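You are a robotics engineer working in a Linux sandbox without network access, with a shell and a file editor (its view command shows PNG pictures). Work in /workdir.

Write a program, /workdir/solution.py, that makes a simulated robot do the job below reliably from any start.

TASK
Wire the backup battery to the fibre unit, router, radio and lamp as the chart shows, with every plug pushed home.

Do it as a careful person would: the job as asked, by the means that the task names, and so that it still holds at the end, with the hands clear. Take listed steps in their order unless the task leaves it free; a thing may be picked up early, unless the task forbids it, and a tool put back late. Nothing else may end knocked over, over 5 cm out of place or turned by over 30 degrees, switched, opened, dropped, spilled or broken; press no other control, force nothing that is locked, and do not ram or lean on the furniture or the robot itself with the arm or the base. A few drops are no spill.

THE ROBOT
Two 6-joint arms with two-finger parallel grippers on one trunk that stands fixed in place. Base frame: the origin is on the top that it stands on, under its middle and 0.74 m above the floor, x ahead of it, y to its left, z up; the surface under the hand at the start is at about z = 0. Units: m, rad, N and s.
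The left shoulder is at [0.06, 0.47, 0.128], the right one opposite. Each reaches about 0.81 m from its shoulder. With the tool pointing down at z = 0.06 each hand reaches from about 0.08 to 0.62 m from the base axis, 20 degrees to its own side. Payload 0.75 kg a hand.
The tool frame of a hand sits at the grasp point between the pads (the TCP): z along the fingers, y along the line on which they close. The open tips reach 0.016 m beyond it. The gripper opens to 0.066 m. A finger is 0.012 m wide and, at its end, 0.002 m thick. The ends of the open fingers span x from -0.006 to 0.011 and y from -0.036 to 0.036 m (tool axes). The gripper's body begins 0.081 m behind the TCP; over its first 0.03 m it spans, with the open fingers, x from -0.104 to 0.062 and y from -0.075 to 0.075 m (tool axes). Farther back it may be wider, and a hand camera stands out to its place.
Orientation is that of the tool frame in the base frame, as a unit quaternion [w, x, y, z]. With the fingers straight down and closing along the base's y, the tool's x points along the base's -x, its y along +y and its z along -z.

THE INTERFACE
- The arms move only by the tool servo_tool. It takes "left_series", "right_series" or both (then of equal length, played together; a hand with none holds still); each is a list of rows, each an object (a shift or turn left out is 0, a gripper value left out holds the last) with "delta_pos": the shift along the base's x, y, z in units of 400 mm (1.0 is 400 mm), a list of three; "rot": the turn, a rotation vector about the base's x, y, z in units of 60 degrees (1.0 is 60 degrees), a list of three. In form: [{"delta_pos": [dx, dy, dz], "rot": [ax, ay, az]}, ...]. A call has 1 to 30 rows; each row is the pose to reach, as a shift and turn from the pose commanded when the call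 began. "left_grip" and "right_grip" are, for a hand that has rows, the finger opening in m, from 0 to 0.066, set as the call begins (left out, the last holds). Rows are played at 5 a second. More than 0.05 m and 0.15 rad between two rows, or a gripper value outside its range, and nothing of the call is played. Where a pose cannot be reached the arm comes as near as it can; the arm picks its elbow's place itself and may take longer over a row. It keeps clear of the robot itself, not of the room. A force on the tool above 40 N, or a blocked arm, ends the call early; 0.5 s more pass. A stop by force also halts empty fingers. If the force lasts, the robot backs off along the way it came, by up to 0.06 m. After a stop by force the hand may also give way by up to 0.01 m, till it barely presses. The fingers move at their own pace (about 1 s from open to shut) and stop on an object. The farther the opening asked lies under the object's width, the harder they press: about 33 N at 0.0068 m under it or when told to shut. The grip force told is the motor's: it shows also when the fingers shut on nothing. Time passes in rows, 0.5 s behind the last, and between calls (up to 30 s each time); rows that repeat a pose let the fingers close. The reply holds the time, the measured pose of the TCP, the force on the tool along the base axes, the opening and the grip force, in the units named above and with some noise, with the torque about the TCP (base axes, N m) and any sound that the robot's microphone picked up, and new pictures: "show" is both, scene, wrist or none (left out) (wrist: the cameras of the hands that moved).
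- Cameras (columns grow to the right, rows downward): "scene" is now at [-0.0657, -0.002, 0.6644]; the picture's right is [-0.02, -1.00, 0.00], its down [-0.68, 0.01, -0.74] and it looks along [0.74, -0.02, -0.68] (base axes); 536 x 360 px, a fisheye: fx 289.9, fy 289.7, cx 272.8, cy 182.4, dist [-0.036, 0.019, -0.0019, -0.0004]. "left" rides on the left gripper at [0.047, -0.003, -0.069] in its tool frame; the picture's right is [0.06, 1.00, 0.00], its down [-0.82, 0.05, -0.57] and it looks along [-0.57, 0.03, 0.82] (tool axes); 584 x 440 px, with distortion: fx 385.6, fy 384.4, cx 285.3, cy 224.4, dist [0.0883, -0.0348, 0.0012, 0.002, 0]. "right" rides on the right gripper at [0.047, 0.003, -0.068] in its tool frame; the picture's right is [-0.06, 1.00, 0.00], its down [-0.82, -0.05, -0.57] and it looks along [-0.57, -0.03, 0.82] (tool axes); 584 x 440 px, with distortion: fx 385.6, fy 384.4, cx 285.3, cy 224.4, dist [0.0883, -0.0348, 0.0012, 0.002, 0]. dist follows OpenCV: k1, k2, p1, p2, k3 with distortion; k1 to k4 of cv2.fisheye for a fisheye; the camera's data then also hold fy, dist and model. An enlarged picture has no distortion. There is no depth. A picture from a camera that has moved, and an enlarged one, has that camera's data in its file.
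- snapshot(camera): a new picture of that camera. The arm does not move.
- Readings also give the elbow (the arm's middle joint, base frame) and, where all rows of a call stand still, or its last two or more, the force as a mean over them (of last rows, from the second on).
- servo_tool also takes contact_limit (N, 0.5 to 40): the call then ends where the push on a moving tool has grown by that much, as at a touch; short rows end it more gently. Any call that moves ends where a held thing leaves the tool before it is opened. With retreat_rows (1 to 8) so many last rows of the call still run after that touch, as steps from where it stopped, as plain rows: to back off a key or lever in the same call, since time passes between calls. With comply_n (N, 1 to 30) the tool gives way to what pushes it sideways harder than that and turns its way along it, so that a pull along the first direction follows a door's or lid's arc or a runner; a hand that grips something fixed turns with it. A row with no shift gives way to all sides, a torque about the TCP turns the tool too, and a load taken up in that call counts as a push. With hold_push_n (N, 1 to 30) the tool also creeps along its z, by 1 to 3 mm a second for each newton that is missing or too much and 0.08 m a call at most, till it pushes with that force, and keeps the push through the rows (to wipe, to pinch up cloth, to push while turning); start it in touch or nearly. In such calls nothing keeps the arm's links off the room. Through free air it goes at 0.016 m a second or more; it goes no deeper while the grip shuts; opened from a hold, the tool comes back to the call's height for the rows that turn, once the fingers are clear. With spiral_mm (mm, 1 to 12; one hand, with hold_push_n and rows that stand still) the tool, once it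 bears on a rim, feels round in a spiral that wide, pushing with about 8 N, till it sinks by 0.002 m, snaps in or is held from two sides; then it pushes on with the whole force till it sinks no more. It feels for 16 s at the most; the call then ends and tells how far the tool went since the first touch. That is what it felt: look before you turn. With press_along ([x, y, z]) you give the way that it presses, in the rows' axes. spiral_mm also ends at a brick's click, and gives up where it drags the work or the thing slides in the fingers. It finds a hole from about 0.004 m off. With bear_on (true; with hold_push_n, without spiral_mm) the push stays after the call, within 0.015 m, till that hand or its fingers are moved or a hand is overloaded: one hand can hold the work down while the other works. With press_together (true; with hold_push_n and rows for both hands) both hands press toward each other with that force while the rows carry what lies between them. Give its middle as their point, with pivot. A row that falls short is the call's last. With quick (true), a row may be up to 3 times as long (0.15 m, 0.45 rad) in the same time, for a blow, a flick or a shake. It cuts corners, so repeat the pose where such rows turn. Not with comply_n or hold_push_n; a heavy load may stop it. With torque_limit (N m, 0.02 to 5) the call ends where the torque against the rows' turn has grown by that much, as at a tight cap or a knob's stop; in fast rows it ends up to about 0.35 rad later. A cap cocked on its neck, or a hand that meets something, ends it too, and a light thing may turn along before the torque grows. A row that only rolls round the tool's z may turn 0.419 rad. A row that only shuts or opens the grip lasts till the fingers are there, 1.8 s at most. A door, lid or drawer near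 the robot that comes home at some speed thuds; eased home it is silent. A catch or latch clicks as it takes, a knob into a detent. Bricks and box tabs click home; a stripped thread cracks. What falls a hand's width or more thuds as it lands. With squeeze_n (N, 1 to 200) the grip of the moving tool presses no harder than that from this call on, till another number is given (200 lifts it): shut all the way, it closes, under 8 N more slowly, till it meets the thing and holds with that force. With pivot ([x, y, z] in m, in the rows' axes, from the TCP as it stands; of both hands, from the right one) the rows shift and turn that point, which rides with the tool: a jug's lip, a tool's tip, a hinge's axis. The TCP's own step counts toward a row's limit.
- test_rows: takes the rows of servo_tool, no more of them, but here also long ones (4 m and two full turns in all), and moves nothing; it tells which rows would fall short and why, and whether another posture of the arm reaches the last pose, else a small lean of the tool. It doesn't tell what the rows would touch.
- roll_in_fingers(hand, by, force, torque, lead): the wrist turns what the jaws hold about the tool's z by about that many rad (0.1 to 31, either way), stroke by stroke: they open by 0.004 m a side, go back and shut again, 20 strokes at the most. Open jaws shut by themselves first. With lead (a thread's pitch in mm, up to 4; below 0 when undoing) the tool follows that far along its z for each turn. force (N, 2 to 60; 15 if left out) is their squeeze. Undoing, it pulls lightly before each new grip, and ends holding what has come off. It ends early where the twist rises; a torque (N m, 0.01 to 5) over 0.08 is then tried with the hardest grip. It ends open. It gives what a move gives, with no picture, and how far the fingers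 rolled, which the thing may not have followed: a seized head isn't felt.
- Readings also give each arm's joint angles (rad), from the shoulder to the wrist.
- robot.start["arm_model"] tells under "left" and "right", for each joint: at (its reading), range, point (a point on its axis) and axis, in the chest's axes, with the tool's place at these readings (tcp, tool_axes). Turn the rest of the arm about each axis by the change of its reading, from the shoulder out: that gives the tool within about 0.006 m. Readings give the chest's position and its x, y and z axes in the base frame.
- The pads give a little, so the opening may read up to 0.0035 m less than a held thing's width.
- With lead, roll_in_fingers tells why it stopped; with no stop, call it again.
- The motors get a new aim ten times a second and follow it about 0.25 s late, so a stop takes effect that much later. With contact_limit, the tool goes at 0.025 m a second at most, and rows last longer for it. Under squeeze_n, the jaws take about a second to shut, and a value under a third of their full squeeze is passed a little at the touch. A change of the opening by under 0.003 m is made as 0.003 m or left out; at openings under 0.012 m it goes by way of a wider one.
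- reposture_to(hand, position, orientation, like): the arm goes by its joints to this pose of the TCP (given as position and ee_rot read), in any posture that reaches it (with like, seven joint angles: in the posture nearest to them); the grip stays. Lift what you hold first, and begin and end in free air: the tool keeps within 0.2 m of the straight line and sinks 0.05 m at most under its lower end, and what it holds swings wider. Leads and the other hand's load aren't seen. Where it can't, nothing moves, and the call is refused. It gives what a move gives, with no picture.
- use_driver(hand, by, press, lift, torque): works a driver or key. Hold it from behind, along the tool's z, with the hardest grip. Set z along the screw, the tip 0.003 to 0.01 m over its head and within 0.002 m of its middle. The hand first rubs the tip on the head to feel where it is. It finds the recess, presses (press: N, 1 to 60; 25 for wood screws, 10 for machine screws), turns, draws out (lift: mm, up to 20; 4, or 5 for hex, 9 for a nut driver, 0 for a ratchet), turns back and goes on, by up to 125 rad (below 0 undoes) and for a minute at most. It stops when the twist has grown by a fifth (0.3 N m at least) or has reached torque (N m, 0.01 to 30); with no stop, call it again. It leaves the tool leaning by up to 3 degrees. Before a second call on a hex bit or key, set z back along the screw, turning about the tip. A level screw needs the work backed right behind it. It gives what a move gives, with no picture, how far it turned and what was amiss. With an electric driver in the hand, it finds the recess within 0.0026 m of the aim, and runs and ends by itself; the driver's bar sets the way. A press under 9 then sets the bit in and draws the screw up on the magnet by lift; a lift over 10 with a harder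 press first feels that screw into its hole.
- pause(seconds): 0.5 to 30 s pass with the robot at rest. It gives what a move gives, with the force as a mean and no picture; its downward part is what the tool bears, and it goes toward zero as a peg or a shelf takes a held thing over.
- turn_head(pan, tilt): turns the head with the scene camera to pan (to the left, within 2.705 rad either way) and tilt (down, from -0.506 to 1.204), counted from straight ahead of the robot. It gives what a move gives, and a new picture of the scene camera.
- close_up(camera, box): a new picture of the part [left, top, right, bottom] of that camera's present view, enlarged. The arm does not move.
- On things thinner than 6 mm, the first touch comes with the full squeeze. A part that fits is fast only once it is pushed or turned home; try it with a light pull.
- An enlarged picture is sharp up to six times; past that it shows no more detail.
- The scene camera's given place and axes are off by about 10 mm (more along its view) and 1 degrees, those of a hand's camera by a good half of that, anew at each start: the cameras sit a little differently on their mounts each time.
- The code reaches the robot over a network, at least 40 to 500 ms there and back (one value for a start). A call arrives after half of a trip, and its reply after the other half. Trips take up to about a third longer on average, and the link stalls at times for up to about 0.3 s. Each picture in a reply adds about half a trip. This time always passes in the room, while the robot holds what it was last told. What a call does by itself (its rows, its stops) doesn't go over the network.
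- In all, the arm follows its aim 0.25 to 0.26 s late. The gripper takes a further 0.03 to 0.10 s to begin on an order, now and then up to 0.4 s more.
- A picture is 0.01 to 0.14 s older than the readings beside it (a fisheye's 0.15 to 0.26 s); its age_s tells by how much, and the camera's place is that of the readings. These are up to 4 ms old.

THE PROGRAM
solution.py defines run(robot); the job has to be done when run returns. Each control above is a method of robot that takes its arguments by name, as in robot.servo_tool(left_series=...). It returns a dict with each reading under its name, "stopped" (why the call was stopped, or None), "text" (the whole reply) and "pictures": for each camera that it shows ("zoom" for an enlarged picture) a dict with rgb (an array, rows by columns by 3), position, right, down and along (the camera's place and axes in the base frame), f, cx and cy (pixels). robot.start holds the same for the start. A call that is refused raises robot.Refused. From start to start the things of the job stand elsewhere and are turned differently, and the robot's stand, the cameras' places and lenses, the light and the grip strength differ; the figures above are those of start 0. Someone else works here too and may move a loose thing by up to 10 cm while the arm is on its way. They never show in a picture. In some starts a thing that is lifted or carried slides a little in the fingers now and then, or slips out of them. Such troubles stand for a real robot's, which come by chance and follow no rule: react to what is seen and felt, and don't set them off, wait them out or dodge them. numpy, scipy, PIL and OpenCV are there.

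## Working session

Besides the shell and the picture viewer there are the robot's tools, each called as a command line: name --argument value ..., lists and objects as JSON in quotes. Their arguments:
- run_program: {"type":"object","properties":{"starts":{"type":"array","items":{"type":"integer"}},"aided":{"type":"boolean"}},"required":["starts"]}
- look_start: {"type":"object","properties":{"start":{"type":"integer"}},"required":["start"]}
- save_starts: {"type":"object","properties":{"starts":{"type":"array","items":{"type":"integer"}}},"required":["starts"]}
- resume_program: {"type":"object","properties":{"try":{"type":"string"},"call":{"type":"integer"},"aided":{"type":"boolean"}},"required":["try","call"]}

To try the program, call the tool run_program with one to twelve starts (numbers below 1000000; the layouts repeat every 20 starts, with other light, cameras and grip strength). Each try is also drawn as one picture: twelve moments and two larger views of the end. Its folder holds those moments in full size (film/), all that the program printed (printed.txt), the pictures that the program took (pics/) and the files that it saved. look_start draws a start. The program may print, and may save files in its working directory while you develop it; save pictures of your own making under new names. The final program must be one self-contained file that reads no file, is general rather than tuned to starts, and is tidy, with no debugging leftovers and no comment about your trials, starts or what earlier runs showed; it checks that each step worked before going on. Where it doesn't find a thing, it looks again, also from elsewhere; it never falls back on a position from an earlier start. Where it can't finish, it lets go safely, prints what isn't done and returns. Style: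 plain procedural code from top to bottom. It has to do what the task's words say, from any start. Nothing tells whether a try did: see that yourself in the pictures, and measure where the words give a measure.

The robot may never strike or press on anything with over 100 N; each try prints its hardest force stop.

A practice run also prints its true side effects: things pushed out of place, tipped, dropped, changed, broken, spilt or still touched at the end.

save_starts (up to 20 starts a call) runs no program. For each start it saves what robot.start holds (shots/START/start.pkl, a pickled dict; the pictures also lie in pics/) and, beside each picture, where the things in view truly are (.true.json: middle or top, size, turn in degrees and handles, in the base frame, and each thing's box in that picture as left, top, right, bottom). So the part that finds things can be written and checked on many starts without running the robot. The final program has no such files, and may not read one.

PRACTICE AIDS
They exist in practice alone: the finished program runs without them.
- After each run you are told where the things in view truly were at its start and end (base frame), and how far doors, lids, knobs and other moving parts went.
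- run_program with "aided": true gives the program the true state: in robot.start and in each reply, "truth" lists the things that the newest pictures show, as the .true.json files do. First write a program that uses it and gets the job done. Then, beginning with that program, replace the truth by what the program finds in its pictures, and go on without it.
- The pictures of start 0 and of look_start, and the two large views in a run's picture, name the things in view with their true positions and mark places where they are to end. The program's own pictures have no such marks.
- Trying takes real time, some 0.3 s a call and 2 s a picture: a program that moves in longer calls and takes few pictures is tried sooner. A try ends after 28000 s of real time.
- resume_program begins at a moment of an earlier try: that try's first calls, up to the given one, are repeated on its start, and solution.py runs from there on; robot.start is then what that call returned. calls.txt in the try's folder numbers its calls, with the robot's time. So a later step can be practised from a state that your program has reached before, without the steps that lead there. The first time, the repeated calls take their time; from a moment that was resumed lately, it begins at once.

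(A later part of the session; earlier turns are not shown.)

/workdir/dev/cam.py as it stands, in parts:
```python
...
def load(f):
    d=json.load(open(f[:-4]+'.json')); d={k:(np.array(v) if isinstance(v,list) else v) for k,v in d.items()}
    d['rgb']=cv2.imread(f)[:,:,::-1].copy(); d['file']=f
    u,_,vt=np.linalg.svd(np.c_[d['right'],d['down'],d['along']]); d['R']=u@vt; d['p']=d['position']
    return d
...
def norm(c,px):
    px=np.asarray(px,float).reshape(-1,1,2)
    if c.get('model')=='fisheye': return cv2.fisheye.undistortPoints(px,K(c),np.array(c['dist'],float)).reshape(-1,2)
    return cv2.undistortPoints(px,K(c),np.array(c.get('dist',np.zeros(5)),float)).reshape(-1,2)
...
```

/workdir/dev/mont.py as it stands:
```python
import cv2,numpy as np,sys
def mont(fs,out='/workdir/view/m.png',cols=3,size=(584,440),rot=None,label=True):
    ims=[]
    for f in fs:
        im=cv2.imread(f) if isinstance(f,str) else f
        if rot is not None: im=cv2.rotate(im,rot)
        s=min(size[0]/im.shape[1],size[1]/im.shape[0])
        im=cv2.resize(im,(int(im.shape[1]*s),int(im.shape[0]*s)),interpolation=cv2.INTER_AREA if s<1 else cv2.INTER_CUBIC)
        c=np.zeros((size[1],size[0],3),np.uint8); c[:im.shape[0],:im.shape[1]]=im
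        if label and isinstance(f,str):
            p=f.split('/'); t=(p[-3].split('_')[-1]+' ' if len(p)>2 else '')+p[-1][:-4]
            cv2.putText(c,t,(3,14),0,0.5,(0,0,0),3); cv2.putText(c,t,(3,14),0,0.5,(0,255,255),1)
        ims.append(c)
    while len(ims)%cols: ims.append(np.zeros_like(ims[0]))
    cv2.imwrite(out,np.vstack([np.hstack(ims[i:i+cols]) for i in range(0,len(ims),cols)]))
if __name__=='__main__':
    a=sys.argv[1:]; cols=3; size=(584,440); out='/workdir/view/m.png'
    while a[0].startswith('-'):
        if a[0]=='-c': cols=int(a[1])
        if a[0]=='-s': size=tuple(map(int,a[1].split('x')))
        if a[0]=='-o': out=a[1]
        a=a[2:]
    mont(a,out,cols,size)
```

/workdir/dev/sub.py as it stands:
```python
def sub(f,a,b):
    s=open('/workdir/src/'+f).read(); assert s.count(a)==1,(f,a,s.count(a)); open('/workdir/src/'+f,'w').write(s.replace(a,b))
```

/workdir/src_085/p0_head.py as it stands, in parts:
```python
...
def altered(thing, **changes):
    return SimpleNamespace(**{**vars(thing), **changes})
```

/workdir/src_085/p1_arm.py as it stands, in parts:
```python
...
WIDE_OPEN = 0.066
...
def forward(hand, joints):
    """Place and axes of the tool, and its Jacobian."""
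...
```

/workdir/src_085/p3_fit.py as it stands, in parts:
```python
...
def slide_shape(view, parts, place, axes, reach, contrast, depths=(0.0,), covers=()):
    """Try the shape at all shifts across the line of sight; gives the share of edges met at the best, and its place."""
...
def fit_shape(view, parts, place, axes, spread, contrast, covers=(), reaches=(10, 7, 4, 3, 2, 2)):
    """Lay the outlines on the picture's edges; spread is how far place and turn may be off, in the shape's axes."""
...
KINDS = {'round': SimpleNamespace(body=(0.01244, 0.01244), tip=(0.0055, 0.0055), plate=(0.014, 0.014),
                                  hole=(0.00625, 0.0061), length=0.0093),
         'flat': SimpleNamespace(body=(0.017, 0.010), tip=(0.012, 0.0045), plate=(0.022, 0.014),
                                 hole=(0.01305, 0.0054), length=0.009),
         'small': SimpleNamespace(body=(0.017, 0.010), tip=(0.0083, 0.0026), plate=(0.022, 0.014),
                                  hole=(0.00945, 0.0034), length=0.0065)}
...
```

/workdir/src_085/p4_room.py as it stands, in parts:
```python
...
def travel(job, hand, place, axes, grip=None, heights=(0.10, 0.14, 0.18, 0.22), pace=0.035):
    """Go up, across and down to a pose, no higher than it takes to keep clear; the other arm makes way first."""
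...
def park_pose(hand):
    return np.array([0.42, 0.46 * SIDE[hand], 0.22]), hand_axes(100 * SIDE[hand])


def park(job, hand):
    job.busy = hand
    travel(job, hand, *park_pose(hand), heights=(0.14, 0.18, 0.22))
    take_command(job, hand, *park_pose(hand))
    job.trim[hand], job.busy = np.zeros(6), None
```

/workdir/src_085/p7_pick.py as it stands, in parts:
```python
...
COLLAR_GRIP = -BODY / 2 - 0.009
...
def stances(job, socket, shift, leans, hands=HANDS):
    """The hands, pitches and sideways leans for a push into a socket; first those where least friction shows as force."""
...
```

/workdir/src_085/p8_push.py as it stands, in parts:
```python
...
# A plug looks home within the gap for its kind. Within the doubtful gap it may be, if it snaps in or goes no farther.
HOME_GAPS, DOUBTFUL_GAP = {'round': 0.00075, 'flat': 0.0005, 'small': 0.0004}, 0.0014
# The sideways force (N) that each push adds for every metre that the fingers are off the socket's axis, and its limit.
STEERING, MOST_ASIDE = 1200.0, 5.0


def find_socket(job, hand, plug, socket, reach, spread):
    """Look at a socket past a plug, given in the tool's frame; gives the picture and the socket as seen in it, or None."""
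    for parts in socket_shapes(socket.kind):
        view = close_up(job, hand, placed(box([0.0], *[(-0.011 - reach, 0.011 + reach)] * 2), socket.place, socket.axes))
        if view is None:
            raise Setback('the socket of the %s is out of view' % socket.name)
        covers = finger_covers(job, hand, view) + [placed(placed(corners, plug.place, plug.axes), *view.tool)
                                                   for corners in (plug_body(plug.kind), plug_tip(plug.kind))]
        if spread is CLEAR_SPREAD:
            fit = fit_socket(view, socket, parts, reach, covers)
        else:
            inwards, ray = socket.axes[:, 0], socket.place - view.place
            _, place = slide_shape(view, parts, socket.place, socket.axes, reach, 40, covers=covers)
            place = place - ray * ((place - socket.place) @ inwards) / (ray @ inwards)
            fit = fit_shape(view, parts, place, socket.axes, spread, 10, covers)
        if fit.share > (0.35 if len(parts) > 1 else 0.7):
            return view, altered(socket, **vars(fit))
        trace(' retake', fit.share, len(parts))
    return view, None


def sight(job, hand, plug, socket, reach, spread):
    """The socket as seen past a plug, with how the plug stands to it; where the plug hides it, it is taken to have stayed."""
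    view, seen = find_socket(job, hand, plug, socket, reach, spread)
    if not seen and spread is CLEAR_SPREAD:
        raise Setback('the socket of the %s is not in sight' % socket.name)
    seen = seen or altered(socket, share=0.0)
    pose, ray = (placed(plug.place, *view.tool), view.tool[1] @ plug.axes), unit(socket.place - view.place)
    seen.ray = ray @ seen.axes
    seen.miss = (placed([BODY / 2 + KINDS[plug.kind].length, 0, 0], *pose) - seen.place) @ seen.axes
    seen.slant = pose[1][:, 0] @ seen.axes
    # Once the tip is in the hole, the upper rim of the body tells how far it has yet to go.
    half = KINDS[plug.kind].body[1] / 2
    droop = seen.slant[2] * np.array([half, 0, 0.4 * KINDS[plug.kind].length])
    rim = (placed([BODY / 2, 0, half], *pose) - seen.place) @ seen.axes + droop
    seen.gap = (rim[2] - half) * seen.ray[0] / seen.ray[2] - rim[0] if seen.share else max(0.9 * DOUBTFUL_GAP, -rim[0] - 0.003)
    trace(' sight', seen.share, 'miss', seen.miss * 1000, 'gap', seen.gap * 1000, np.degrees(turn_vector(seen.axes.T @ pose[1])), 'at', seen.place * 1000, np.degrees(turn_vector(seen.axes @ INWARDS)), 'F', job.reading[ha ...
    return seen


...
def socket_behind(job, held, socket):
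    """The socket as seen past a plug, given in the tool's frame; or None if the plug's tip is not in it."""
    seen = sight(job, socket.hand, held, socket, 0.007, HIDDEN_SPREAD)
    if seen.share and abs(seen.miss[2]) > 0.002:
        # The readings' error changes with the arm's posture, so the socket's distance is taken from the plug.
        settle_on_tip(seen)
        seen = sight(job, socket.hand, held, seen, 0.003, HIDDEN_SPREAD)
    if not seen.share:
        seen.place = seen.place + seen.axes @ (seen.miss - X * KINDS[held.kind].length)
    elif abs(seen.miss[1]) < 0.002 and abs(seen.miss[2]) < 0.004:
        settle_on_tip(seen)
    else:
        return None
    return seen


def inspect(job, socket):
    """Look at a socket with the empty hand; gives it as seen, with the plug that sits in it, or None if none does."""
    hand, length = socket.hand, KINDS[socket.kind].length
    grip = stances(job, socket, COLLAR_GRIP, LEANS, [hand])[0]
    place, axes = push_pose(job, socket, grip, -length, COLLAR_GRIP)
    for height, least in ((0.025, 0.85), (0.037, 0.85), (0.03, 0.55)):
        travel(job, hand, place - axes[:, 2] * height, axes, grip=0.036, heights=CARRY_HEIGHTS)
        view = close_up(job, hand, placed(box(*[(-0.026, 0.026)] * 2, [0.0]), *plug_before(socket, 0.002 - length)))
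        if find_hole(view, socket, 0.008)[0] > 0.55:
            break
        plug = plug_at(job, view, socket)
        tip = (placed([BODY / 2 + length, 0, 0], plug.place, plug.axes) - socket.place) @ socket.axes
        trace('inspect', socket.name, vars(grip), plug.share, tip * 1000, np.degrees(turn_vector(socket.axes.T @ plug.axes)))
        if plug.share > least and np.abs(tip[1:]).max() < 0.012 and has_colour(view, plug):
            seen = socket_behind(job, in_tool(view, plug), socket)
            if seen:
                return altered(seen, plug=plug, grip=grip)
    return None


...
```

View /workdir/view/m.png

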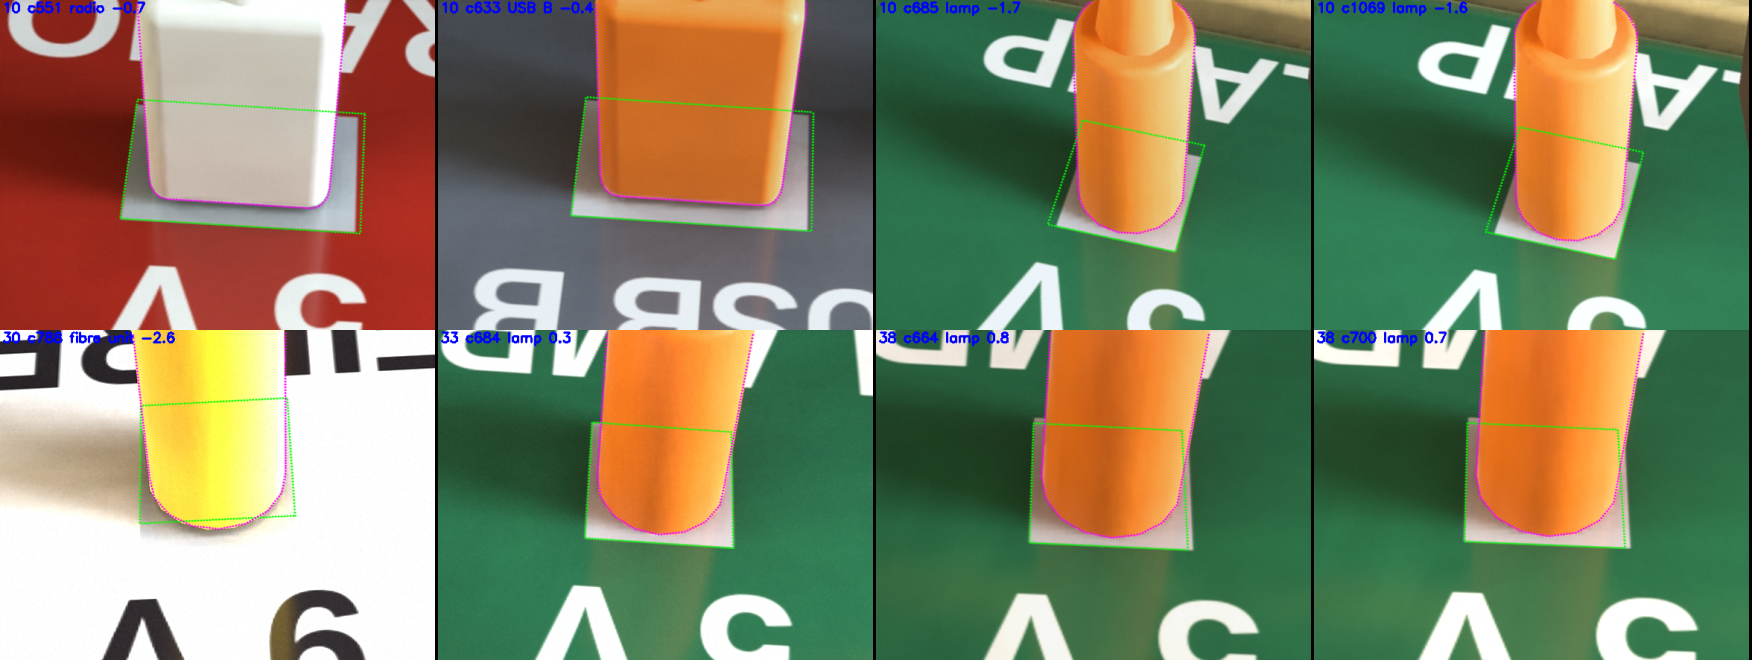

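```bash
cd /workdir && cat > /tmp/e.py <<'EOF'
exec(open('/workdir/dev/sub.py').read())
sub('p8_push.py','''            _, place = slide_shape(view, parts, socket.place, socket.axes, reach, 40, covers=covers)
            place = place - ray * ((place - socket.place) @ inwards) / (ray @ inwards)
            fit = fit_shape(view, parts, place, socket.axes, spread, 10, covers)
''','''            _, slid = slide_shape(view, parts, socket.place, socket.axes, reach, 40, covers=covers)
            slid = slid - ray * ((slid - socket.place) @ inwards) / (ray @ inwards)
            fit = max((fit_shape(view, parts, place, socket.axes, spread, 10, covers) for place in (slid, socket.place)),
                      key=lambda candidate: candidate.share)
''')
sub('p8_push.py','''HOME_GAPS, DOUBTFUL_GAP = {'round': 0.00075, 'flat': 0.0005, 'small': 0.0004}, 0.0014
''','''HOME_GAPS, DOUBTFUL_GAP = {'round': 0.00075, 'flat': 0.0005, 'small': 0.0004}, 0.0014
# What a gap that cannot be seen is taken for.
UNSEEN_GAP = 0.9 * DOUBTFUL_GAP
''')
sub('p8_push.py','max(0.9 * DOUBTFUL_GAP, -rim[0] - 0.003)','max(UNSEEN_GAP, -rim[0] - 0.003)')
sub('p8_push.py','''    else:
        return None
    return seen


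def inspect''','''    else:
        return None
    if seen.gap < -2 * HOME_GAPS['flat' if held.kind != 'round' else 'small']:
        # No plug goes deeper than home, so glare has washed out the edge of the plate.
        seen.share, seen.gap = 0.0, UNSEEN_GAP
    return seen


def inspect''')
sub('p8_push.py',"""    if seen.gap < -2 * HOME_GAPS['flat' if held.kind != 'round' else 'small']:""","""    if seen.gap < HOME_GAPS[held.kind] - DOUBTFUL_GAP:""")
sub('p8_push.py','''    hand, length = socket.hand, KINDS[socket.kind].length
    grip = stances(job, socket, COLLAR_GRIP''','''    hand, length, found = socket.hand, KINDS[socket.kind].length, None
    grip = stances(job, socket, COLLAR_GRIP''')
sub('p8_push.py','''            if seen:
                return altered(seen, plug=plug, grip=grip)
    return None
''','''            found = altered(seen, plug=plug, grip=grip) if seen else found
        if found and found.share:
            break
    return found
''')
sub('p4_room.py','''    travel(job, hand, *park_pose(hand), heights=(0.14, 0.18, 0.22))''','''    travel(job, hand, *park_pose(hand), grip=WIDE_OPEN, heights=(0.14, 0.18, 0.22))''')
EOF
python3 /tmp/e.py; cat > dev/t88.py <<'EOF'
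exec(open('/workdir/dev/off.py').read())
def trace(*a): pass
G={}
for run,c,job,s,held,v2 in pickle.load(open('/tmp/insp.pkl','rb')):
    v2.smooth=cv2.GaussianBlur(v2.rgb.astype(np.float32),(0,0),1.0); close_up=lambda *a:v2
    seen=socket_behind(job,held,s); v2.smooth=None
    if not seen or not seen.share or (run[-2:]=='30' and s.name=='fibre unit'): print(run,c,s.name,seen and (round(seen.share,2),round(seen.gap*1000,2)))
    else: G.setdefault(s.name,[]).append(seen.gap*1000)
for k,v in G.items(): print(k.ljust(10),np.percentile(v,[0,5,25,50,75,90]))
EOF
python3 dev/t88.py; for s in 30 32 36 38 39; do echo "--- $s"; bash dev/sm.sh 085_start$s 0 9999 "\|move lead" | grep -av "behind end\|press stopped" | cut -c1-105; done | head -150
```

```text
085_start30 367 fibre unit (np.float64(0.93), np.float64(1.01))
085_start30 788 fibre unit (0.0, 1.26)
085_start30 844 fibre unit (np.float64(0.98), np.float64(0.89))
085_start30 861 fibre unit (0.0, 1.26)
085_start30 917 fibre unit (np.float64(0.98), np.float64(-0.07))
085_start30 951 fibre unit (np.float64(0.98), np.float64(0.03))
12 V       [-0.576 -0.376 -0.076  0.086  0.218  0.288]
router     [0.135 0.148 0.225 0.37  0.542 0.872]
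9 V        [-0.161  0.08   0.269  0.438  0.576  0.647]
fibre unit [-0.104 -0.057  0.117  0.161  0.261  0.419]
USB A      [-0.365 -0.268 -0.063  0.172  0.528  2.473]
radio      [-0.655 -0.561 -0.256 -0.142 -0.021  6.399]
USB B      [-0.501 -0.35  -0.224 -0.114 -0.02   0.07 ]
lamp       [-0.585 -0.515  0.091  0.26   0.37   0.578]
--- 30
59 shift [0.525 -0.111 0.010] -88 to [0.411 -0.390 0.006] 170 r f0 p10 r0
62 pick blue round r f0 p10 r0 [0.523 -0.109 0.006] -87.27 0.000 [0 0] [0 0] 
86 pick blue round r f180 p18 r10 [0.534 -0.029 0.007] 94.82 -0.005 [0 0] [0 0] 
134 shift [0.419 -0.387 0.010] -121.6 to [0.411 -0.176 0.006] 145 r f0 p0 r0
138 pick blue round r f0 p0 r0 [0.417 -0.385 0.007] -121.3 0.000 [0 0] [0 0] 
158 pick blue round r f180 p18 r0 [0.412 -0.179 0.010] 146.3 -0.005 [0 0] [0 0] 
212 shift [0.457 -0.291 0.008] -87.53 to [0.411 -0.470 0.006] 170 r f0 p0 r0
215 pick yellow round r f0 p0 r0 [0.456 -0.290 0.008] -86.94 0.000 [0 0] [0 0] 
237 pick yellow round r f180 p18 r0 [0.444 -0.120 0.006] 97.52 -0.005 [0 0] [0 0] 
293 shift [0.418 -0.457 0.008] -121.1 to [0.426 -0.321 0.006] 145 r f0 p0 r0
297 pick yellow round r f0 p0 r0 [0.419 -0.457 0.008] -120.7 0.000 [0 0] [0 0] 
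318 pick yellow round r f180 p18 r0 [0.428 -0.325 0.006] 125 -0.005 [0 0] [0 0] 
361 SETBACK the yellow plug is not between the fingers
377 shift [0.551 0.274 0.003] 89.27 to [0.411 0.449 0.005] -170 l f0 p0 r0
380 pick white small l f0 p0 r0 [0.569 0.268 0.008] 88.18 0.000 [0 0] [0 0] 
404 pick white flat l f180 p18 r0 [0.553 0.088 0.014] -107.5 0.000 [0 0] [0 0] 
404 SETBACK the white plug cannot be taken this way
409 shift [0.553 0.088 0.014] -107.5 to [0.396 0.075 0.005] -145 l f0 p-10 r0
415 pick white flat l f0 p-10 r10 [0.555 0.089 0.010] -106.7 0.000 [0 0] [0 0] 
421 SETBACK the fingers missed the white plug
430 shift [0.546 0.094 0.003] -105.8 to [0.396 0.075 0.005] -130 l f0 p-10 r0
434 pick white flat l f0 p-10 r10 [0.564 0.086 0.008] -105.6 0.000 [0 0] [0 0] 
434 SETBACK the white plug cannot be taken this way
442 shift [0.564 0.086 0.008] -105.6 to [0.396 0.075 0.005] -160 l f180 p20 r0
445 pick white flat l f180 p20 r-10 [0.564 0.088 0.012] -106.8 0.004 [0 0] [0 0] 
464 pick white flat l f180 p18 r0 [0.396 0.072 0.015] -155.9 -0.005 [0 0] [0 0] 
515 shift [0.403 0.450 0.004] 122.8 to [0.411 0.231 0.005] -145 l f0 p10 r0
518 pick white small l f0 p10 r0 [0.42 0.443 0.009] 122.7 0.000 [0 0] [0 0] 
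539 pick white small l f180 p26 r0 [0.411 0.221 0.015] -146.3 -0.005 [0 0] [0 0] 
591 shift [0.446 0.303 0.004] 96.12 to [0.411 0.529 0.006] -170 l f0 p0 r0
594 pick orange round l f0 p0 r0 [0.460 0.294 0.008] 95.76 0.000 [0 0] [0 0] 
617 pick orange flat l f180 p18 r0 [0.462 0.164 0.013] -112 -0.005 [0 25] [0 7] SWEEP 0.002
671 pick orange round l f180 p22 r0 [0.424 0.504 0.008] 111.5 -0.005 [0 0] [0 0] 
687 SETBACK the orange plug sits badly in the fingers
700 shift [0.381 0.379 0.007] 179.2 to [0.426 0.372 0.006] -145 l f0 p0 r0
705 pick orange round l f0 p0 r0 [0.393 0.366 0.008] 179.1 0.008 [0 0] [0 0] 
726 pick orange round l f180 p18 r0 [0.437 0.373 0.013] -138.7 -0.005 [0 0] [0 0] 
--- 32
46 shift [0.424 -0.353 0.011] -91.69 to [0.363 -0.392 0.006] 170 r f0 p0 r0
49 pick blue round r f0 p0 r0 [0.421 -0.351 0.008] -90.87 0.000 [0 0] [0 0] 
72 pick blue round r f180 p18 r0 [0.437 -0.037 0.003] 99.88 -0.005 [0 0] [0 0] 
126 shift [0.369 -0.394 0.009] -129.4 to [0.393 -0.180 0.006] 145 r f0 p0 r0
130 pick blue round r f0 p0 r0 [0.368 -0.393 0.008] -128.8 0.000 [0 0] [0 0] 
151 pick blue round r f180 p18 r0 [0.393 -0.187 0.006] 141.5 -0.005 [0 0] [0 0] 
205 shift [0.307 -0.144 0.004] -100.2 to [0.363 -0.472 0.006] 170 r f0 p0 r0
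208 pick yellow round r f0 p0 r-20 [0.306 -0.145 0.006] -98.23 0.000 [0 1] [0 1] 
231 move lead [0.366 -0.088 0.006] 79.49 [0.421 -0.093 0.006] r f180 p0 r0 {'hand': 'right', 'facing': 18
242 SETBACK the yellow plug is no longer where it was
250 shift [0.413 -0.125 0.010] 129.7 to [0.378 -0.051 0.006] 145 r f0 p0 r0
254 pick yellow round r f0 p0 r0 [0.411 -0.123 0.010] 130.2 -0.005 [2 13] [2 7] SWEEP 0.014
275 pick yellow round r f180 p18 r0 [0.374 -0.049 0.004] 145.1 -0.005 [0 0] [0 0] 
328 shift [0.348 -0.038 0.005] 159.3 to [0.348 -0.080 0.006] 130 r f0 p0 r0
332 pick yellow round r f0 p0 r0 [0.347 -0.037 0.006] 159.7 0.000 [0 0] [0 0] 
354 pick yellow round r f180 p18 r0 [0.348 -0.081 0.006] 129.2 -0.005 [0 0] [0 0] 
408 shift [0.399 -0.458 0.007] -124.3 to [0.378 -0.324 0.006] 145 r f0 p0 r0
412 pick yellow round r f0 p0 r0 [0.400 -0.455 0.007] -123.5 0.000 [0 0] [0 0] 
433 pick yellow round r f180 p18 r0 [0.377 -0.330 0.006] 117.1 -0.005 [0 0] [0 0] 
487 shift [0.463 0.274 0.010] 94.85 to [0.363 0.448 0.005] -170 l f0 p0 r0
490 pick white small l f0 p0 r0 [0.459 0.269 0.007] 93.77 0.000 [0 0] [0 0] 
513 pick white flat l f180 p18 r0 [0.475 0.1 0.003] -114 -0.005 [0 0] [0 0] 
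567 shift [0.376 0.46 0.011] 117.2 to [0.363 0.248 0.005] -145 l f0 p0 r0
570 pick white small l f0 p0 r0 [0.371 0.453 0.007] 115.7 0.000 [0 0] [0 0] 
590 pick white small l f180 p26 r0 [0.364 0.256 0.004] -145.8 -0.005 [0 2] [0 2] 
638 shift [0.397 0.215 0.009] 92.22 to [0.363 0.528 0.006] -170 l f0 p0 r0
641 pick orange round l f0 p0 r0 [0.394 0.205 0.008] 91.57 0.000 [0 0] [0 0] 
664 pick orange flat l f180 p18 r0 [0.399 0.168 0.004] -101.3 -0.005 [25 0] [9 0] SWEEP 0.002
723 pick orange round l f180 p22 r0 [0.386 0.516 0.009] 110.2 -0.005 [0 0] [0 0] 
--- 36
46 shift [0.498 -0.195 0.009] -83.9 to [0.365 -0.443 0.006] 170 r f0 p0 r0
49 pick blue round r f0 p0 r0 [0.500 -0.184 0.008] -82.36 0.000 [0 0] [0 0] 
73 pick blue round r f180 p18 r0 [0.473 -0.141 0.002] 121.4 -0.005 [0 0] [0 0] 
124 shift [0.384 -0.471 0.016] -111.1 to [0.425 -0.234 0.006] 145 r f0 p0 r0
127 pick blue round r f0 p0 r0 [0.375 -0.457 0.009] -109.3 0.000 [0 0] [0 0] 
148 pick blue round r f180 p18 r0 [0.426 -0.245 -0.001] 140.9 -0.005 [0 0] [0 0] 
199 shift [0.365 -0.366 0.015] -89.13 to [0.365 -0.523 0.006] 170 r f0 p0 r0
202 pick yellow round r f0 p0 r0 [0.353 -0.353 0.007] -87.51 0.000 [0 0] [0 0] 
224 pick yellow round r f180 p18 r0 [0.407 -0.174 0.000] 122.2 -0.005 [53 24] [16 8] SWEEP 0.008
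279 pick yellow round r f180 p18 r0 [0.387 -0.511 0.011] -116 -0.005 [0 1] [0 1] 
334 shift [0.553 0.349 0.008] 92.29 to [0.365 0.396 0.005] -170 l f0 p0 r0
337 pick white small l f0 p0 r0 [0.551 0.341 0.006] 91.38 0.000 [0 0] [0 0] 
345 SETBACK the left arm stopped: : the held thing left the tool; the commanded pose is now the measured 
353 shift [0.525 0.395 0.006] 100.6 to [0.365 0.396 0.005] -170 l f0 p0 r0
356 pick white small l f0 p0 r0 [0.523 0.388 0.006] 99.91 0.008 [0 0] [0 0] 
378 shift [0.548 0.020 0.005] -91.01 to [0.365 0.016 0.005] 145 l f180 p10 r-10
381 pick white flat l f180 p30 r-10 [0.540 0.012 0.002] -92.82 0.000 [0 0] [0 0] 
404 pick white flat r f180 p12 r8 [0.366 0.006 -0.000] 156.6 -0.005 [0 0] [0 0] 
461 shift [0.409 0.349 0.004] 124.1 to [0.380 0.184 0.005] -145 l f0 p0 r0
465 pick white small l f0 p0 r0 [0.404 0.348 0.006] 123 0.000 [0 0] [0 0] 
486 pick white small l f180 p26 r0 [0.379 0.186 0.008] -145 -0.005 [0 0] [0 0] 
537 shift [0.324 0.175 0.006] 90.72 to [0.365 0.476 0.006] -170 l f0 p-10 r0
540 move lead [0.320 0.137 0.006] 90.9 [0.345 0.089 0.006] l f0 p0 r20 {'hand': 'left', 'facing': 0, 'pit
551 pick orange round l f0 p-10 r20 [0.347 0.135 0.009] 80.22 0.000 [0 0] [0 0] 
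574 pick orange flat l f180 p18 r0 [0.391 0.124 0.006] -121.5 -0.005 [0 0] [0 0] 
625 shift [0.384 0.465 0.008] 112.9 to [0.380 0.327 0.006] -145 l f0 p0 r0
628 pick orange round l f0 p0 r0 [0.383 0.465 0.007] 112.2 0.000 [0 0] [0 0] 
649 pick orange round l f180 p18 r0 [0.380 0.330 0.008] -141.8 -0.005 [0 0] [0 0] 
--- 38
46 shift [0.543 -0.292 0.008] -75.47 to [0.364 -0.391 0.006] 170 r f0 p0 r0
49 pick blue round r f0 p0 r0 [0.544 -0.292 0.009] -75.3 0.000 [0 0] [0 0] 
72 pick blue round r f180 p18 r0 [0.479 -0.034 0.008] 107.4 -0.005 [0 0] [0 0] 
126 shift [0.371 -0.396 0.010] -120.7 to [0.424 -0.178 0.006] 145 r f0 p0 r0
130 pick blue round r f0 p0 r0 [0.371 -0.392 0.009] -120.4 0.000 [0 0] [0 0] 
151 pick blue round r f180 p18 r0 [0.426 -0.182 0.008] 141.1 -0.005 [0 0] [0 0] 
199 shift [0.349 -0.124 0.010] -86.54 to [0.364 -0.471 0.006] 170 r f0 p10 r0
202 pick yellow round r f0 p10 r0 [0.352 -0.118 0.009] -86.76 0.000 [0 0] [0 0] 
225 pick yellow round r f180 p18 r0 [0.391 -0.106 0.008] 118.2 -0.005 [0 31] [0 1] SWEEP 0.002
278 shift [0.373 -0.462 0.010] -124.3 to [0.379 -0.323 0.006] 145 r f0 p0 r0
282 pick yellow round r f0 p0 r0 [0.375 -0.457 0.007] -124.2 0.000 [0 0] [0 0] 
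303 pick yellow round r f180 p18 r0 [0.381 -0.327 0.007] 127.5 -0.005 [0 0] [0 0] 
357 shift [0.471 0.410 0.017] 100.3 to [0.364 0.448 0.005] -170 l f0 p0 r0
361 pick white small l f0 p0 r0 [0.462 0.412 0.007] 99.87 0.000 [0 0] [0 0] 
372 SETBACK the left arm stopped: : the held thing left the tool; the commanded pose is now the measured 
382 shift [0.378 0.472 0.014] 164.7 to [0.364 0.448 0.005] -170 l f0 p0 r0
386 pick white small l f0 p0 r0 [0.369 0.471 0.007] 163.9 0.008 [0 0] [0 0] 
408 pick white flat l f180 p18 r-8 [0.528 0.192 0.001] -130.4 -0.005 [0 0] [0 0] 
465 shift [0.388 0.455 0.012] 121 to [0.379 0.232 0.005] -145 l f0 p0 r0
468 pick white small l f0 p0 r0 [0.383 0.452 0.007] 120.2 0.000 [0 0] [0 0] 
488 pick white small l f180 p26 r0 [0.383 0.240 0.006] -146.5 -0.005 [0 0] [0 0] 
539 shift [0.431 0.273 0.014] 85.99 to [0.364 0.528 0.006] -170 l f0 p0 r0
542 pick orange round l f0 p0 r0 [0.428 0.271 0.008] 85.54 0.000 [0 0] [0 0] 
565 pick orange flat l f180 p18 r0 [0.418 0.154 0.003] -98.99 -0.005 [0 0] [0 0] 
620 pick orange round l f180 p22 r0 [0.387 0.516 0.010] 113 -0.005 [0 0] [0 0] 
--- 39
46 shift [0.512 -0.198 0.009] -99.92 to [0.411 -0.389 0.006] 170 r f0 p0 r0
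49 pick blue round r f0 p0 r0 [0.517 -0.201 0.008] -100.5 0.000 [0 0] [0 0] 
71 shift [0.599 -0.032 0.008] 64.87 to [0.411 -0.067 0.006] -145 r f180 p10 r0
75 move lead [0.606 -0.006 0.006] 83.32 [0.555 0.015 0.006] r f180 p30 r20 {'hand': 'right', 'facing': 18
89 pick blue round r f180 p30 r20 [0.573 -0.020 0.011] 79.11 0.000 [0 0] [0 0] 
109 pick blue round r f180 p14 r10 [0.407 -0.051 0.010] -159.4 -0.005 [0 0] [0 0] 
160 shift [0.426 -0.380 0.009] -121.2 to [0.426 -0.171 0.006] 145 r f0 p0 r0
164 pick blue round r f0 p0 r0 [0.427 -0.383 0.008] -122.3 0.000 [0 0] [0 0] 
184 pick blue round r f180 p18 r0 [0.428 -0.174 0.009] 141.8 -0.005 [0 0] [0 0] 
278 shift [0.343 -0.280 0.009] -92.31 to [0.411 -0.469 0.006] 170 r f0 p0 r0
282 pick yellow round r f0 p0 r-30 [0.346 -0.281 0.006] -93.88 0.000 [0 0] [0 0] 
304 pick yellow round r f180 p18 r0 [0.419 -0.131 0.010] 101.7 -0.005 [0 0] [0 0] 
371 shift [0.429 -0.442 0.009] -125.7 to [0.426 -0.316 0.006] 145 r f0 p0 r0
375 pick yellow round r f0 p0 r0 [0.429 -0.446 0.008] -126.8 0.000 [1 0] [1 0] 
396 pick yellow round r f180 p18 r0 [0.430 -0.315 0.008] 127.3 -0.005 [0 0] [0 0] 
450 shift [0.586 0.383 0.003] 96.36 to [0.411 0.451 0.005] -170 l f0 p0 r0
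454 pick white small l f0 p0 r0 [0.594 0.382 0.007] 96.09 0.000 [0 0] [0 0] 
477 pick white flat l f180 p18 r-8 [0.569 0.087 0.007] -100.3 -0.005 [0 0] [0 0] 
590 shift [0.414 0.443 0.004] 120.8 to [0.396 0.229 0.005] -145 l f0 p0 r0
594 pick white small l f0 p0 r0 [0.415 0.450 0.008] 121.2 0.000 [0 0] [0 0] 
614 pick white small l f180 p26 r0 [0.396 0.226 0.011] -146.3 -0.005 [0 0] [0 0] 
665 shift [0.443 0.210 0.012] 95.5 to [0.411 0.531 0.006] -170 l f0 p0 r0
668 pick orange round l f0 p0 r0 [0.440 0.216 0.009] 95.87 0.000 [0 0] [0 0] 
691 pick orange flat l f180 p18 r0 [0.457 0.168 0.009] -105.8 -0.005 [0 0] [0 0] 
742 shift [0.429 0.503 0.011] 111.4 to [0.426 0.372 0.006] -145 l f0 p0 r0
745 pick orange round l f0 p0 r0 [0.430 0.510 0.007] 111.8 0.000 [0 0] [0 0] 
```

```bash
cd /workdir && python3 - <<'EOF'
exec(open('/workdir/dev/sub.py').read())
sub('p8_push.py',"    if seen.gap < HOME_GAPS[held.kind] - DOUBTFUL_GAP:","    if seen.gap < -0.0009:")
EOF
awk '$1>=310 && $1<=326' runs/085_start32/trace.txt | cut -c1-130; sed -n 314,324p runs/085_start32/calls.txt; python3 dev/pc.py -c 4 -s 438x330 085_start32:230,241,253,274,285,315,321,324,331
```

```text
310 537 held 0.9945 [-1.369 -0.093 12.3] [-23.44 -0.5203 19.77] [-9.752 18.55 2.671] 0.011
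311 537  sight 0.7563 miss [4.951 -0.045 0.067] gap 4.171 [0.2983 0.5079 -1.679] at [267.8 -50.79 38.96] [-2.041 -0.1821 0.6439] F
311 537 drive 11 [-0.5272 -0.066] True slid 0.033
312 540 HEARD servo_tool snap
313 540 held 0.9947 [-1.246 -0.097 12.28] [-23.3 -0.5191 19.8] [-9.753 18.69 2.673] 0.011
314 540  sight 0.7442 miss [8.891 -0.1187 0.041] gap 0.2826 [0.3333 0.4802 -0.9348] at [267.9 -50.99 39.13] [-2.043 -0.1821 0.6427
314 540 drive 14 [-1.448 -0.3694] True slid 0.1579
316 542 held 0.988 [1.001 -0.020 11.93] [-21.07 -0.3286 19.4] [-9.799 18.58 2.385] 0.011
317 542  sight 0.7545 miss [9.065 -0.1089 0.012] gap 0.2077 [-0.012 0.068 -0.9423] at [268 -51.18 38.68] [-2.046 -0.1821 0.6414] F
317 542 drive 17 [-1.448 -0.3694] True slid 2.405
318 545 HEARD servo_tool pop
321 551 == connect 9 V 551.2
325 558 look right -0.051 [[0.3459 -0.036 1.592]]
326 558 recognise yellow round 1.517 0.9961 lead 1.517 [0.348 -0.038 0.005] bearing 159.3 tilt [-1.203 2.018] 0.006 0
314 540.5 s close_up
315 542.4 s servo_tool
316 543.2 s close_up
317 543.6 s close_up
318 545.4 s servo_tool
319 548.0 s servo_tool
320 550.1 s servo_tool
321 551.2 s reposture_to
322 553.2 s servo_tool
323 553.4 s close_up
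324 558.0 s servo_tool
```

View /workdir/view/m.png

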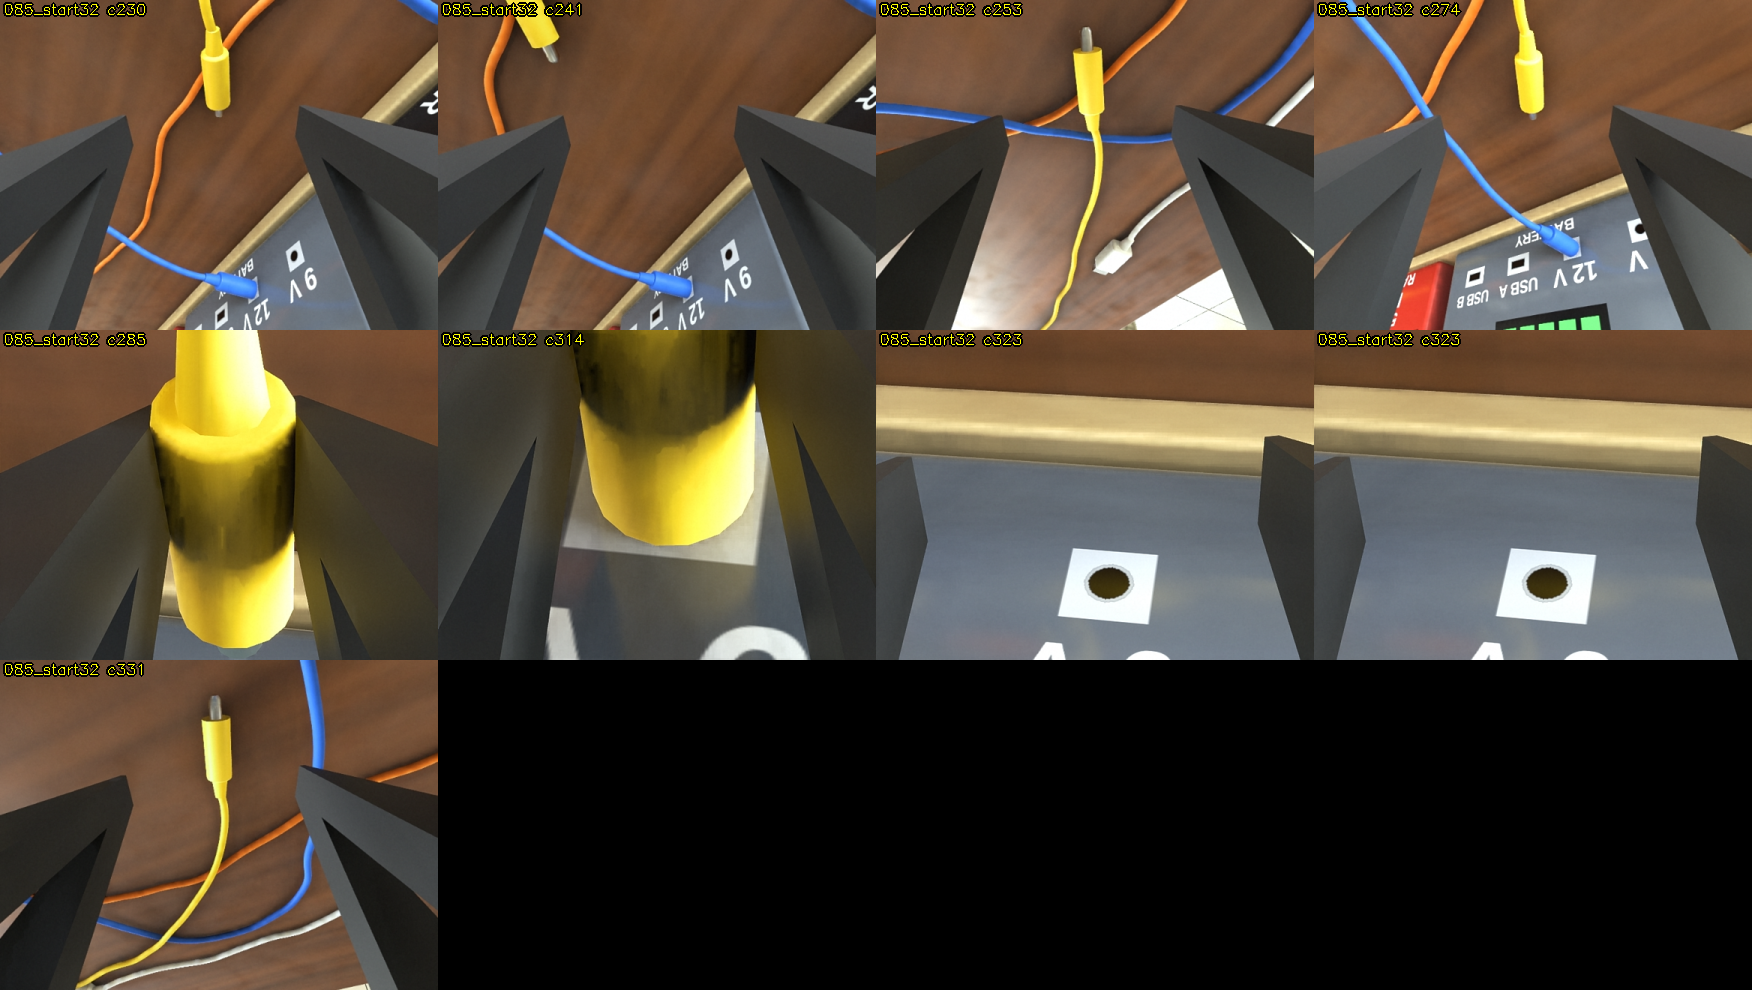

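```bash
cd /workdir && cat > dev/t89.py <<'EOF'
exec(open('/workdir/dev/off.py').read())
S=np.loadtxt(glob.glob('/workdir/runs/%s*'%sys.argv[1])[0]+'/servo.txt')
for r in S[(S[:,0]>=int(sys.argv[2]))&(S[:,0]<=int(sys.argv[3]))]:
    h='left' if r[1]>0 else 'right'
    print(int(r[0]),int(r[2]),'aim',forward(h,r[3:9])[0]*1000//1,'is',forward(h,r[9:15])[0]*1000//1,'dq',r[9:15]-r[3:9],'F',r[15:18])
EOF
python3 dev/t89.py 085_start32 300 322
cat > dev/t90.py <<'EOF'
exec(open('/workdir/dev/off.py').read())
# how far the tool moves back when a push is relaxed
for d in sorted(sum([glob.glob('/workdir/runs/%s_*'%r) for r in sys.argv[1:]],[])):
    S=np.loadtxt(d+'/servo.txt'); out=[]
    P=[(forward('left' if r[1]>0 else 'right',r[3:9])[0],forward('left' if r[1]>0 else 'right',r[9:15])[0]) for r in S]
    for i in range(1,len(S)):
        if S[i,1]==S[i-1,1] and P[i-1][1][0]-P[i-1][0][0]>0.015 and P[i-1][1][2]<0.075: out.append(((P[i][1][0]-P[i-1][1][0])*1000,int(S[i,0]),int(S[i-1,2]),1000*np.linalg.norm(P[i-1][1]-P[i-1][0])))
    print(d[-11:],len(out),['%.1f c%d s%d off%.0f'%o for o in sorted(out)[::-1][:3]])
EOF
python3 dev/t90.py 067 076 085
```

```text
300 0 aim [295. -48.  68.] is [296. -52.  50.] dq [-0.004  0.032  0.005 -0.007 -0.005  0.002] F [10.1 12.  -2.4]
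303 0 aim [276. -43.  67.] is [293. -52.  50.] dq [-0.034  0.031 -0.    -0.02  -0.016  0.006] F [15.2 12.  -6.1]
306 0 aim [261. -40.  64.] is [292. -53.  50.] dq [-0.06   0.029 -0.006 -0.022 -0.019  0.008] F [20.2 14.9 -3.2]
309 0 aim [247. -37.  62.] is [291. -53.  50.] dq [-0.084  0.025 -0.007 -0.029 -0.031  0.016] F [25.6 15.8 -2.6]
312 0 aim [233. -34.  61.] is [287. -53.  50.] dq [-0.103  0.023 -0.011 -0.037 -0.029  0.007] F [25.8 12.4 -3.9]
315 0 aim [218. -33.  60.] is [284. -53.  50.] dq [-0.13   0.024 -0.016 -0.036 -0.038  0.002] F [30.8 15.4 -3.4]
318 0 aim [284. -49.  66.] is [348. -72.  57.] dq [-0.125  0.042 -0.046 -0.021 -0.026  0.003] F [-7.  -8.3  0.3]
319 0 aim [284. -49.  66.] is [348. -72.  57.] dq [-0.125  0.042 -0.046 -0.021 -0.027  0.001] F [3.6 5.1 0.3]
320 0 aim [358. -75. 106.] is [421. -92.  90.] dq [-0.104  0.094 -0.108 -0.015 -0.02   0.02 ] F [-6.  -4.2 -3.7]
322 0 aim [312. -54.  79.] is [311. -55.  76.] dq [ 0.002  0.004  0.001 -0.006  0.001  0.003] F [1.8 1.9 3.7]
67_start160 31 ['0.2 c509 s1 off91', '0.1 c749 s0 off21', '0.0 c508 s0 off72']
67_start161 31 ['0.0 c651 s0 off52', '0.0 c500 s0 off31', '0.0 c502 s0 off63']
67_start162 44 ['0.6 c640 s0 off79', '0.4 c673 s0 off61', '0.2 c801 s0 off35']
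67_start163 26 ['0.6 c491 s0 off61', '0.2 c567 s0 off38', '0.2 c643 s0 off53']
67_start164 34 ['0.2 c1274 s0 off50', '0.1 c503 s0 off33', '0.1 c486 s0 off35']
67_start165 28 ['0.1 c653 s1 off95', '0.0 c450 s1 off65', '0.0 c620 s1 off89']
67_start166 38 ['0.1 c715 s1 off82', '0.0 c474 s1 off79', '0.0 c491 s1 off84']
67_start167 26 ['0.1 c514 s0 off39', '0.0 c590 s0 off51', '0.0 c124 s0 off59']
67_start168 25 ['0.0 c457 s0 off65', '0.0 c297 s1 off77', '-0.0 c605 s0 off50']
67_start169 23 ['0.0 c448 s1 off60', '0.0 c521 s0 off29', '-0.0 c600 s0 off52']
076_start10 27 ['0.0 c546 s1 off37', '0.0 c543 s0 off29', '-0.0 c471 s1 off74']
076_start11 42 ['0.3 c466 s0 off72', '0.1 c625 s0 off71', '0.1 c542 s0 off37']
076_start12 27 ['-0.0 c462 s0 off59', '-0.1 c620 s0 off51', '-0.1 c539 s0 off32']
076_start13 43 ['0.2 c293 s1 off60', '0.1 c585 s1 off86', '0.0 c736 s0 off57']
076_start14 28 ['0.0 c127 s1 off87', '-0.0 c520 s1 off74', '-0.1 c591 s0 off28']
076_start15 30 ['0.2 c579 s0 off72', '0.2 c499 s0 off41', '-0.0 c424 s1 off86']
076_start16 38 ['0.1 c114 s0 off48', '0.0 c275 s1 off72', '0.0 c1208 s1 off54']
076_start17 27 ['0.0 c115 s1 off87', '-0.0 c579 s1 off62', '-0.0 c425 s1 off75']
076_start18 29 ['0.0 c269 s0 off48', '0.0 c453 s1 off71', '-0.0 c115 s1 off87']
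076_start19 36 ['0.2 c746 s0 off47', '0.1 c747 s1 off54', '0.1 c631 s0 off50']
085_start30 37 ['0.3 c658 s0 off53', '0.2 c501 s0 off49', '0.1 c810 s0 off75']
085_start31 27 ['0.1 c498 s0 off32', '0.1 c578 s1 off77', '0.1 c575 s0 off61']
085_start32 37 ['73.2 c320 s0 off69', '64.0 c318 s0 off71', '-0.0 c397 s1 off75']
085_start33 26 ['0.0 c525 s0 off38', '0.0 c607 s0 off70', '-0.1 c117 s0 off66']
085_start34 26 ['0.2 c121 s0 off58', '0.0 c279 s1 off65', '0.0 c593 s1 off64']
085_start35 50 ['0.3 c480 s0 off73', '0.3 c759 s1 off83', '0.2 c481 s1 off87']
085_start36 26 ['0.0 c447 s1 off84', '-0.1 c113 s0 off61', '-0.1 c262 s0 off38']
085_start37 30 ['0.1 c434 s1 off75', '-0.0 c588 s1 off65', '-0.1 c509 s0 off37']
085_start38 27 ['0.1 c115 s1 off86', '-0.0 c188 s0 off30', '-0.0 c603 s0 off40']
085_start39 68 ['0.4 c358 s0 off56', '0.2 c360 s1 off81', '0.2 c518 s0 off64']
```

```bash
cd /workdir && printf 'def run(robot):\n    print(robot.start["text"]); print(robot.start["stopped"], [k for k in robot.start])\n' > solution.py
```

```text
(no output)
```

resume_program --try "085_start32" --call 315

```text
start 32: the program ran to its end; ended at 543 s after 0 calls; force stops 0; side effects: bk yellow lead a is still touched; picture: runs/086_start32/film.png
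truly, at the start (base frame, m): yellow lead middle [0.325, 0.105, 0.003]; yellow round plug middle [0.346, 0.348, 0.006], turned -3.0 degrees; yellow round plug middle [0.304, -0.138, 0.006], turned 171.0 degrees; blue lead middle [0.427, -0.101, 0.003]; blue round plug middle [0.433, 0.145, 0.006], turned -1.0 degrees; blue round plug middle [0.422, -0.347, 0.006], turned 179.0 degrees; white lead middle [0.482, 0.023, 0.003]; white flat plug middle [0.506, -0.221, 0.005], turned -174.0 degrees; white small flat plug middle [0.459, 0.266, 0.005], turned 6.0 degrees; orange lead middle [0.354, -0.032, 0.003]; orange flat plug middle [0.305, -0.27, 0.005], turned 169.0 degrees; orange round plug middle [0.393, 0.208, 0.006], turned -8.0 degrees
truly, at the end (base frame, m): yellow lead middle [0.415, -0.211, 0.013]; yellow round plug middle [0.279, -0.045, 0.042], turned 89.0 degrees; yellow round plug middle [0.41, -0.435, 0.006], turned 135.0 degrees; blue lead middle [0.403, -0.078, 0.018]; blue round plug middle [0.279, 0.005, 0.042], turned 90.0 degrees; white lead middle [0.479, 0.023, 0.003]; white flat plug middle [0.487, -0.221, 0.005], turned -180.0 degrees; white small flat plug middle [0.459, 0.266, 0.005], turned 6.0 degrees; orange lead middle [0.393, -0.037, 0.003]; orange flat plug middle [0.319, -0.255, 0.005], turned 141.0 degrees; orange round plug middle [0.393, 0.205, 0.006], turned 4.0 degrees
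time_s: 542.4
left_position: [0.4192, 0.4603, 0.2145]
left_ee_rot: [-0.006, 0.642, 0.767, -0.006]
left_contact_force: [0.8, -1.1, 0.2]
left_moment: [0.01, -0.01, -0.02]
left_opening: 0.066
left_grasp_force: 0.1
left_joint angles: [0.026, 0.01, 0.0, 1.604, 0.0, 1.545, -1.368]
left_elbow: [0.1228, 0.468, 0.4269]
right_position: [0.2849, -0.0527, 0.0504]
right_ee_rot: [-0.068, 0.985, 0.015, -0.159]
right_contact_force: [32.1, 17.2, -4.1]
right_moment: [0.06, -0.2, -0.06]
right_opening: 0.011
right_grasp_force: 33.5
right_joint angles: [0.935, 0.553, 0.0, 1.407, 0.351, 1.286, -2.354]
right_elbow: [0.1831, -0.3023, 0.3519]
right joints allow a turn about the tool's z of: [5.411, -0.698]
chest position: [-0.0, -0.0, 0.1279]
chest axes: [[1.0, 0.0, 0.0], [0.0, 1.0, 0.0], [0.0, 0.0, 1.0]]
head pan, tilt: [0.255, 0.794]
stops so far: 1
None ['stopped', 'text', 'time_s', 'left_position', 'left_ee_rot', 'left_contact_force', 'left_moment', 'left_opening', 'left_grasp_force', 'left_joint angles', 'left_elbow', 'right_position', 'right_ee_rot', 'right_contact_force', 'right_moment', 'right_opening', 'right_grasp_force', 'right_joint angles', 'right_elbow', "right joints allow a turn about the tool's z of", 'chest position', 'chest axes', 'head pan, tilt', 'stops so far', 'pictures', 'arm_model']
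```

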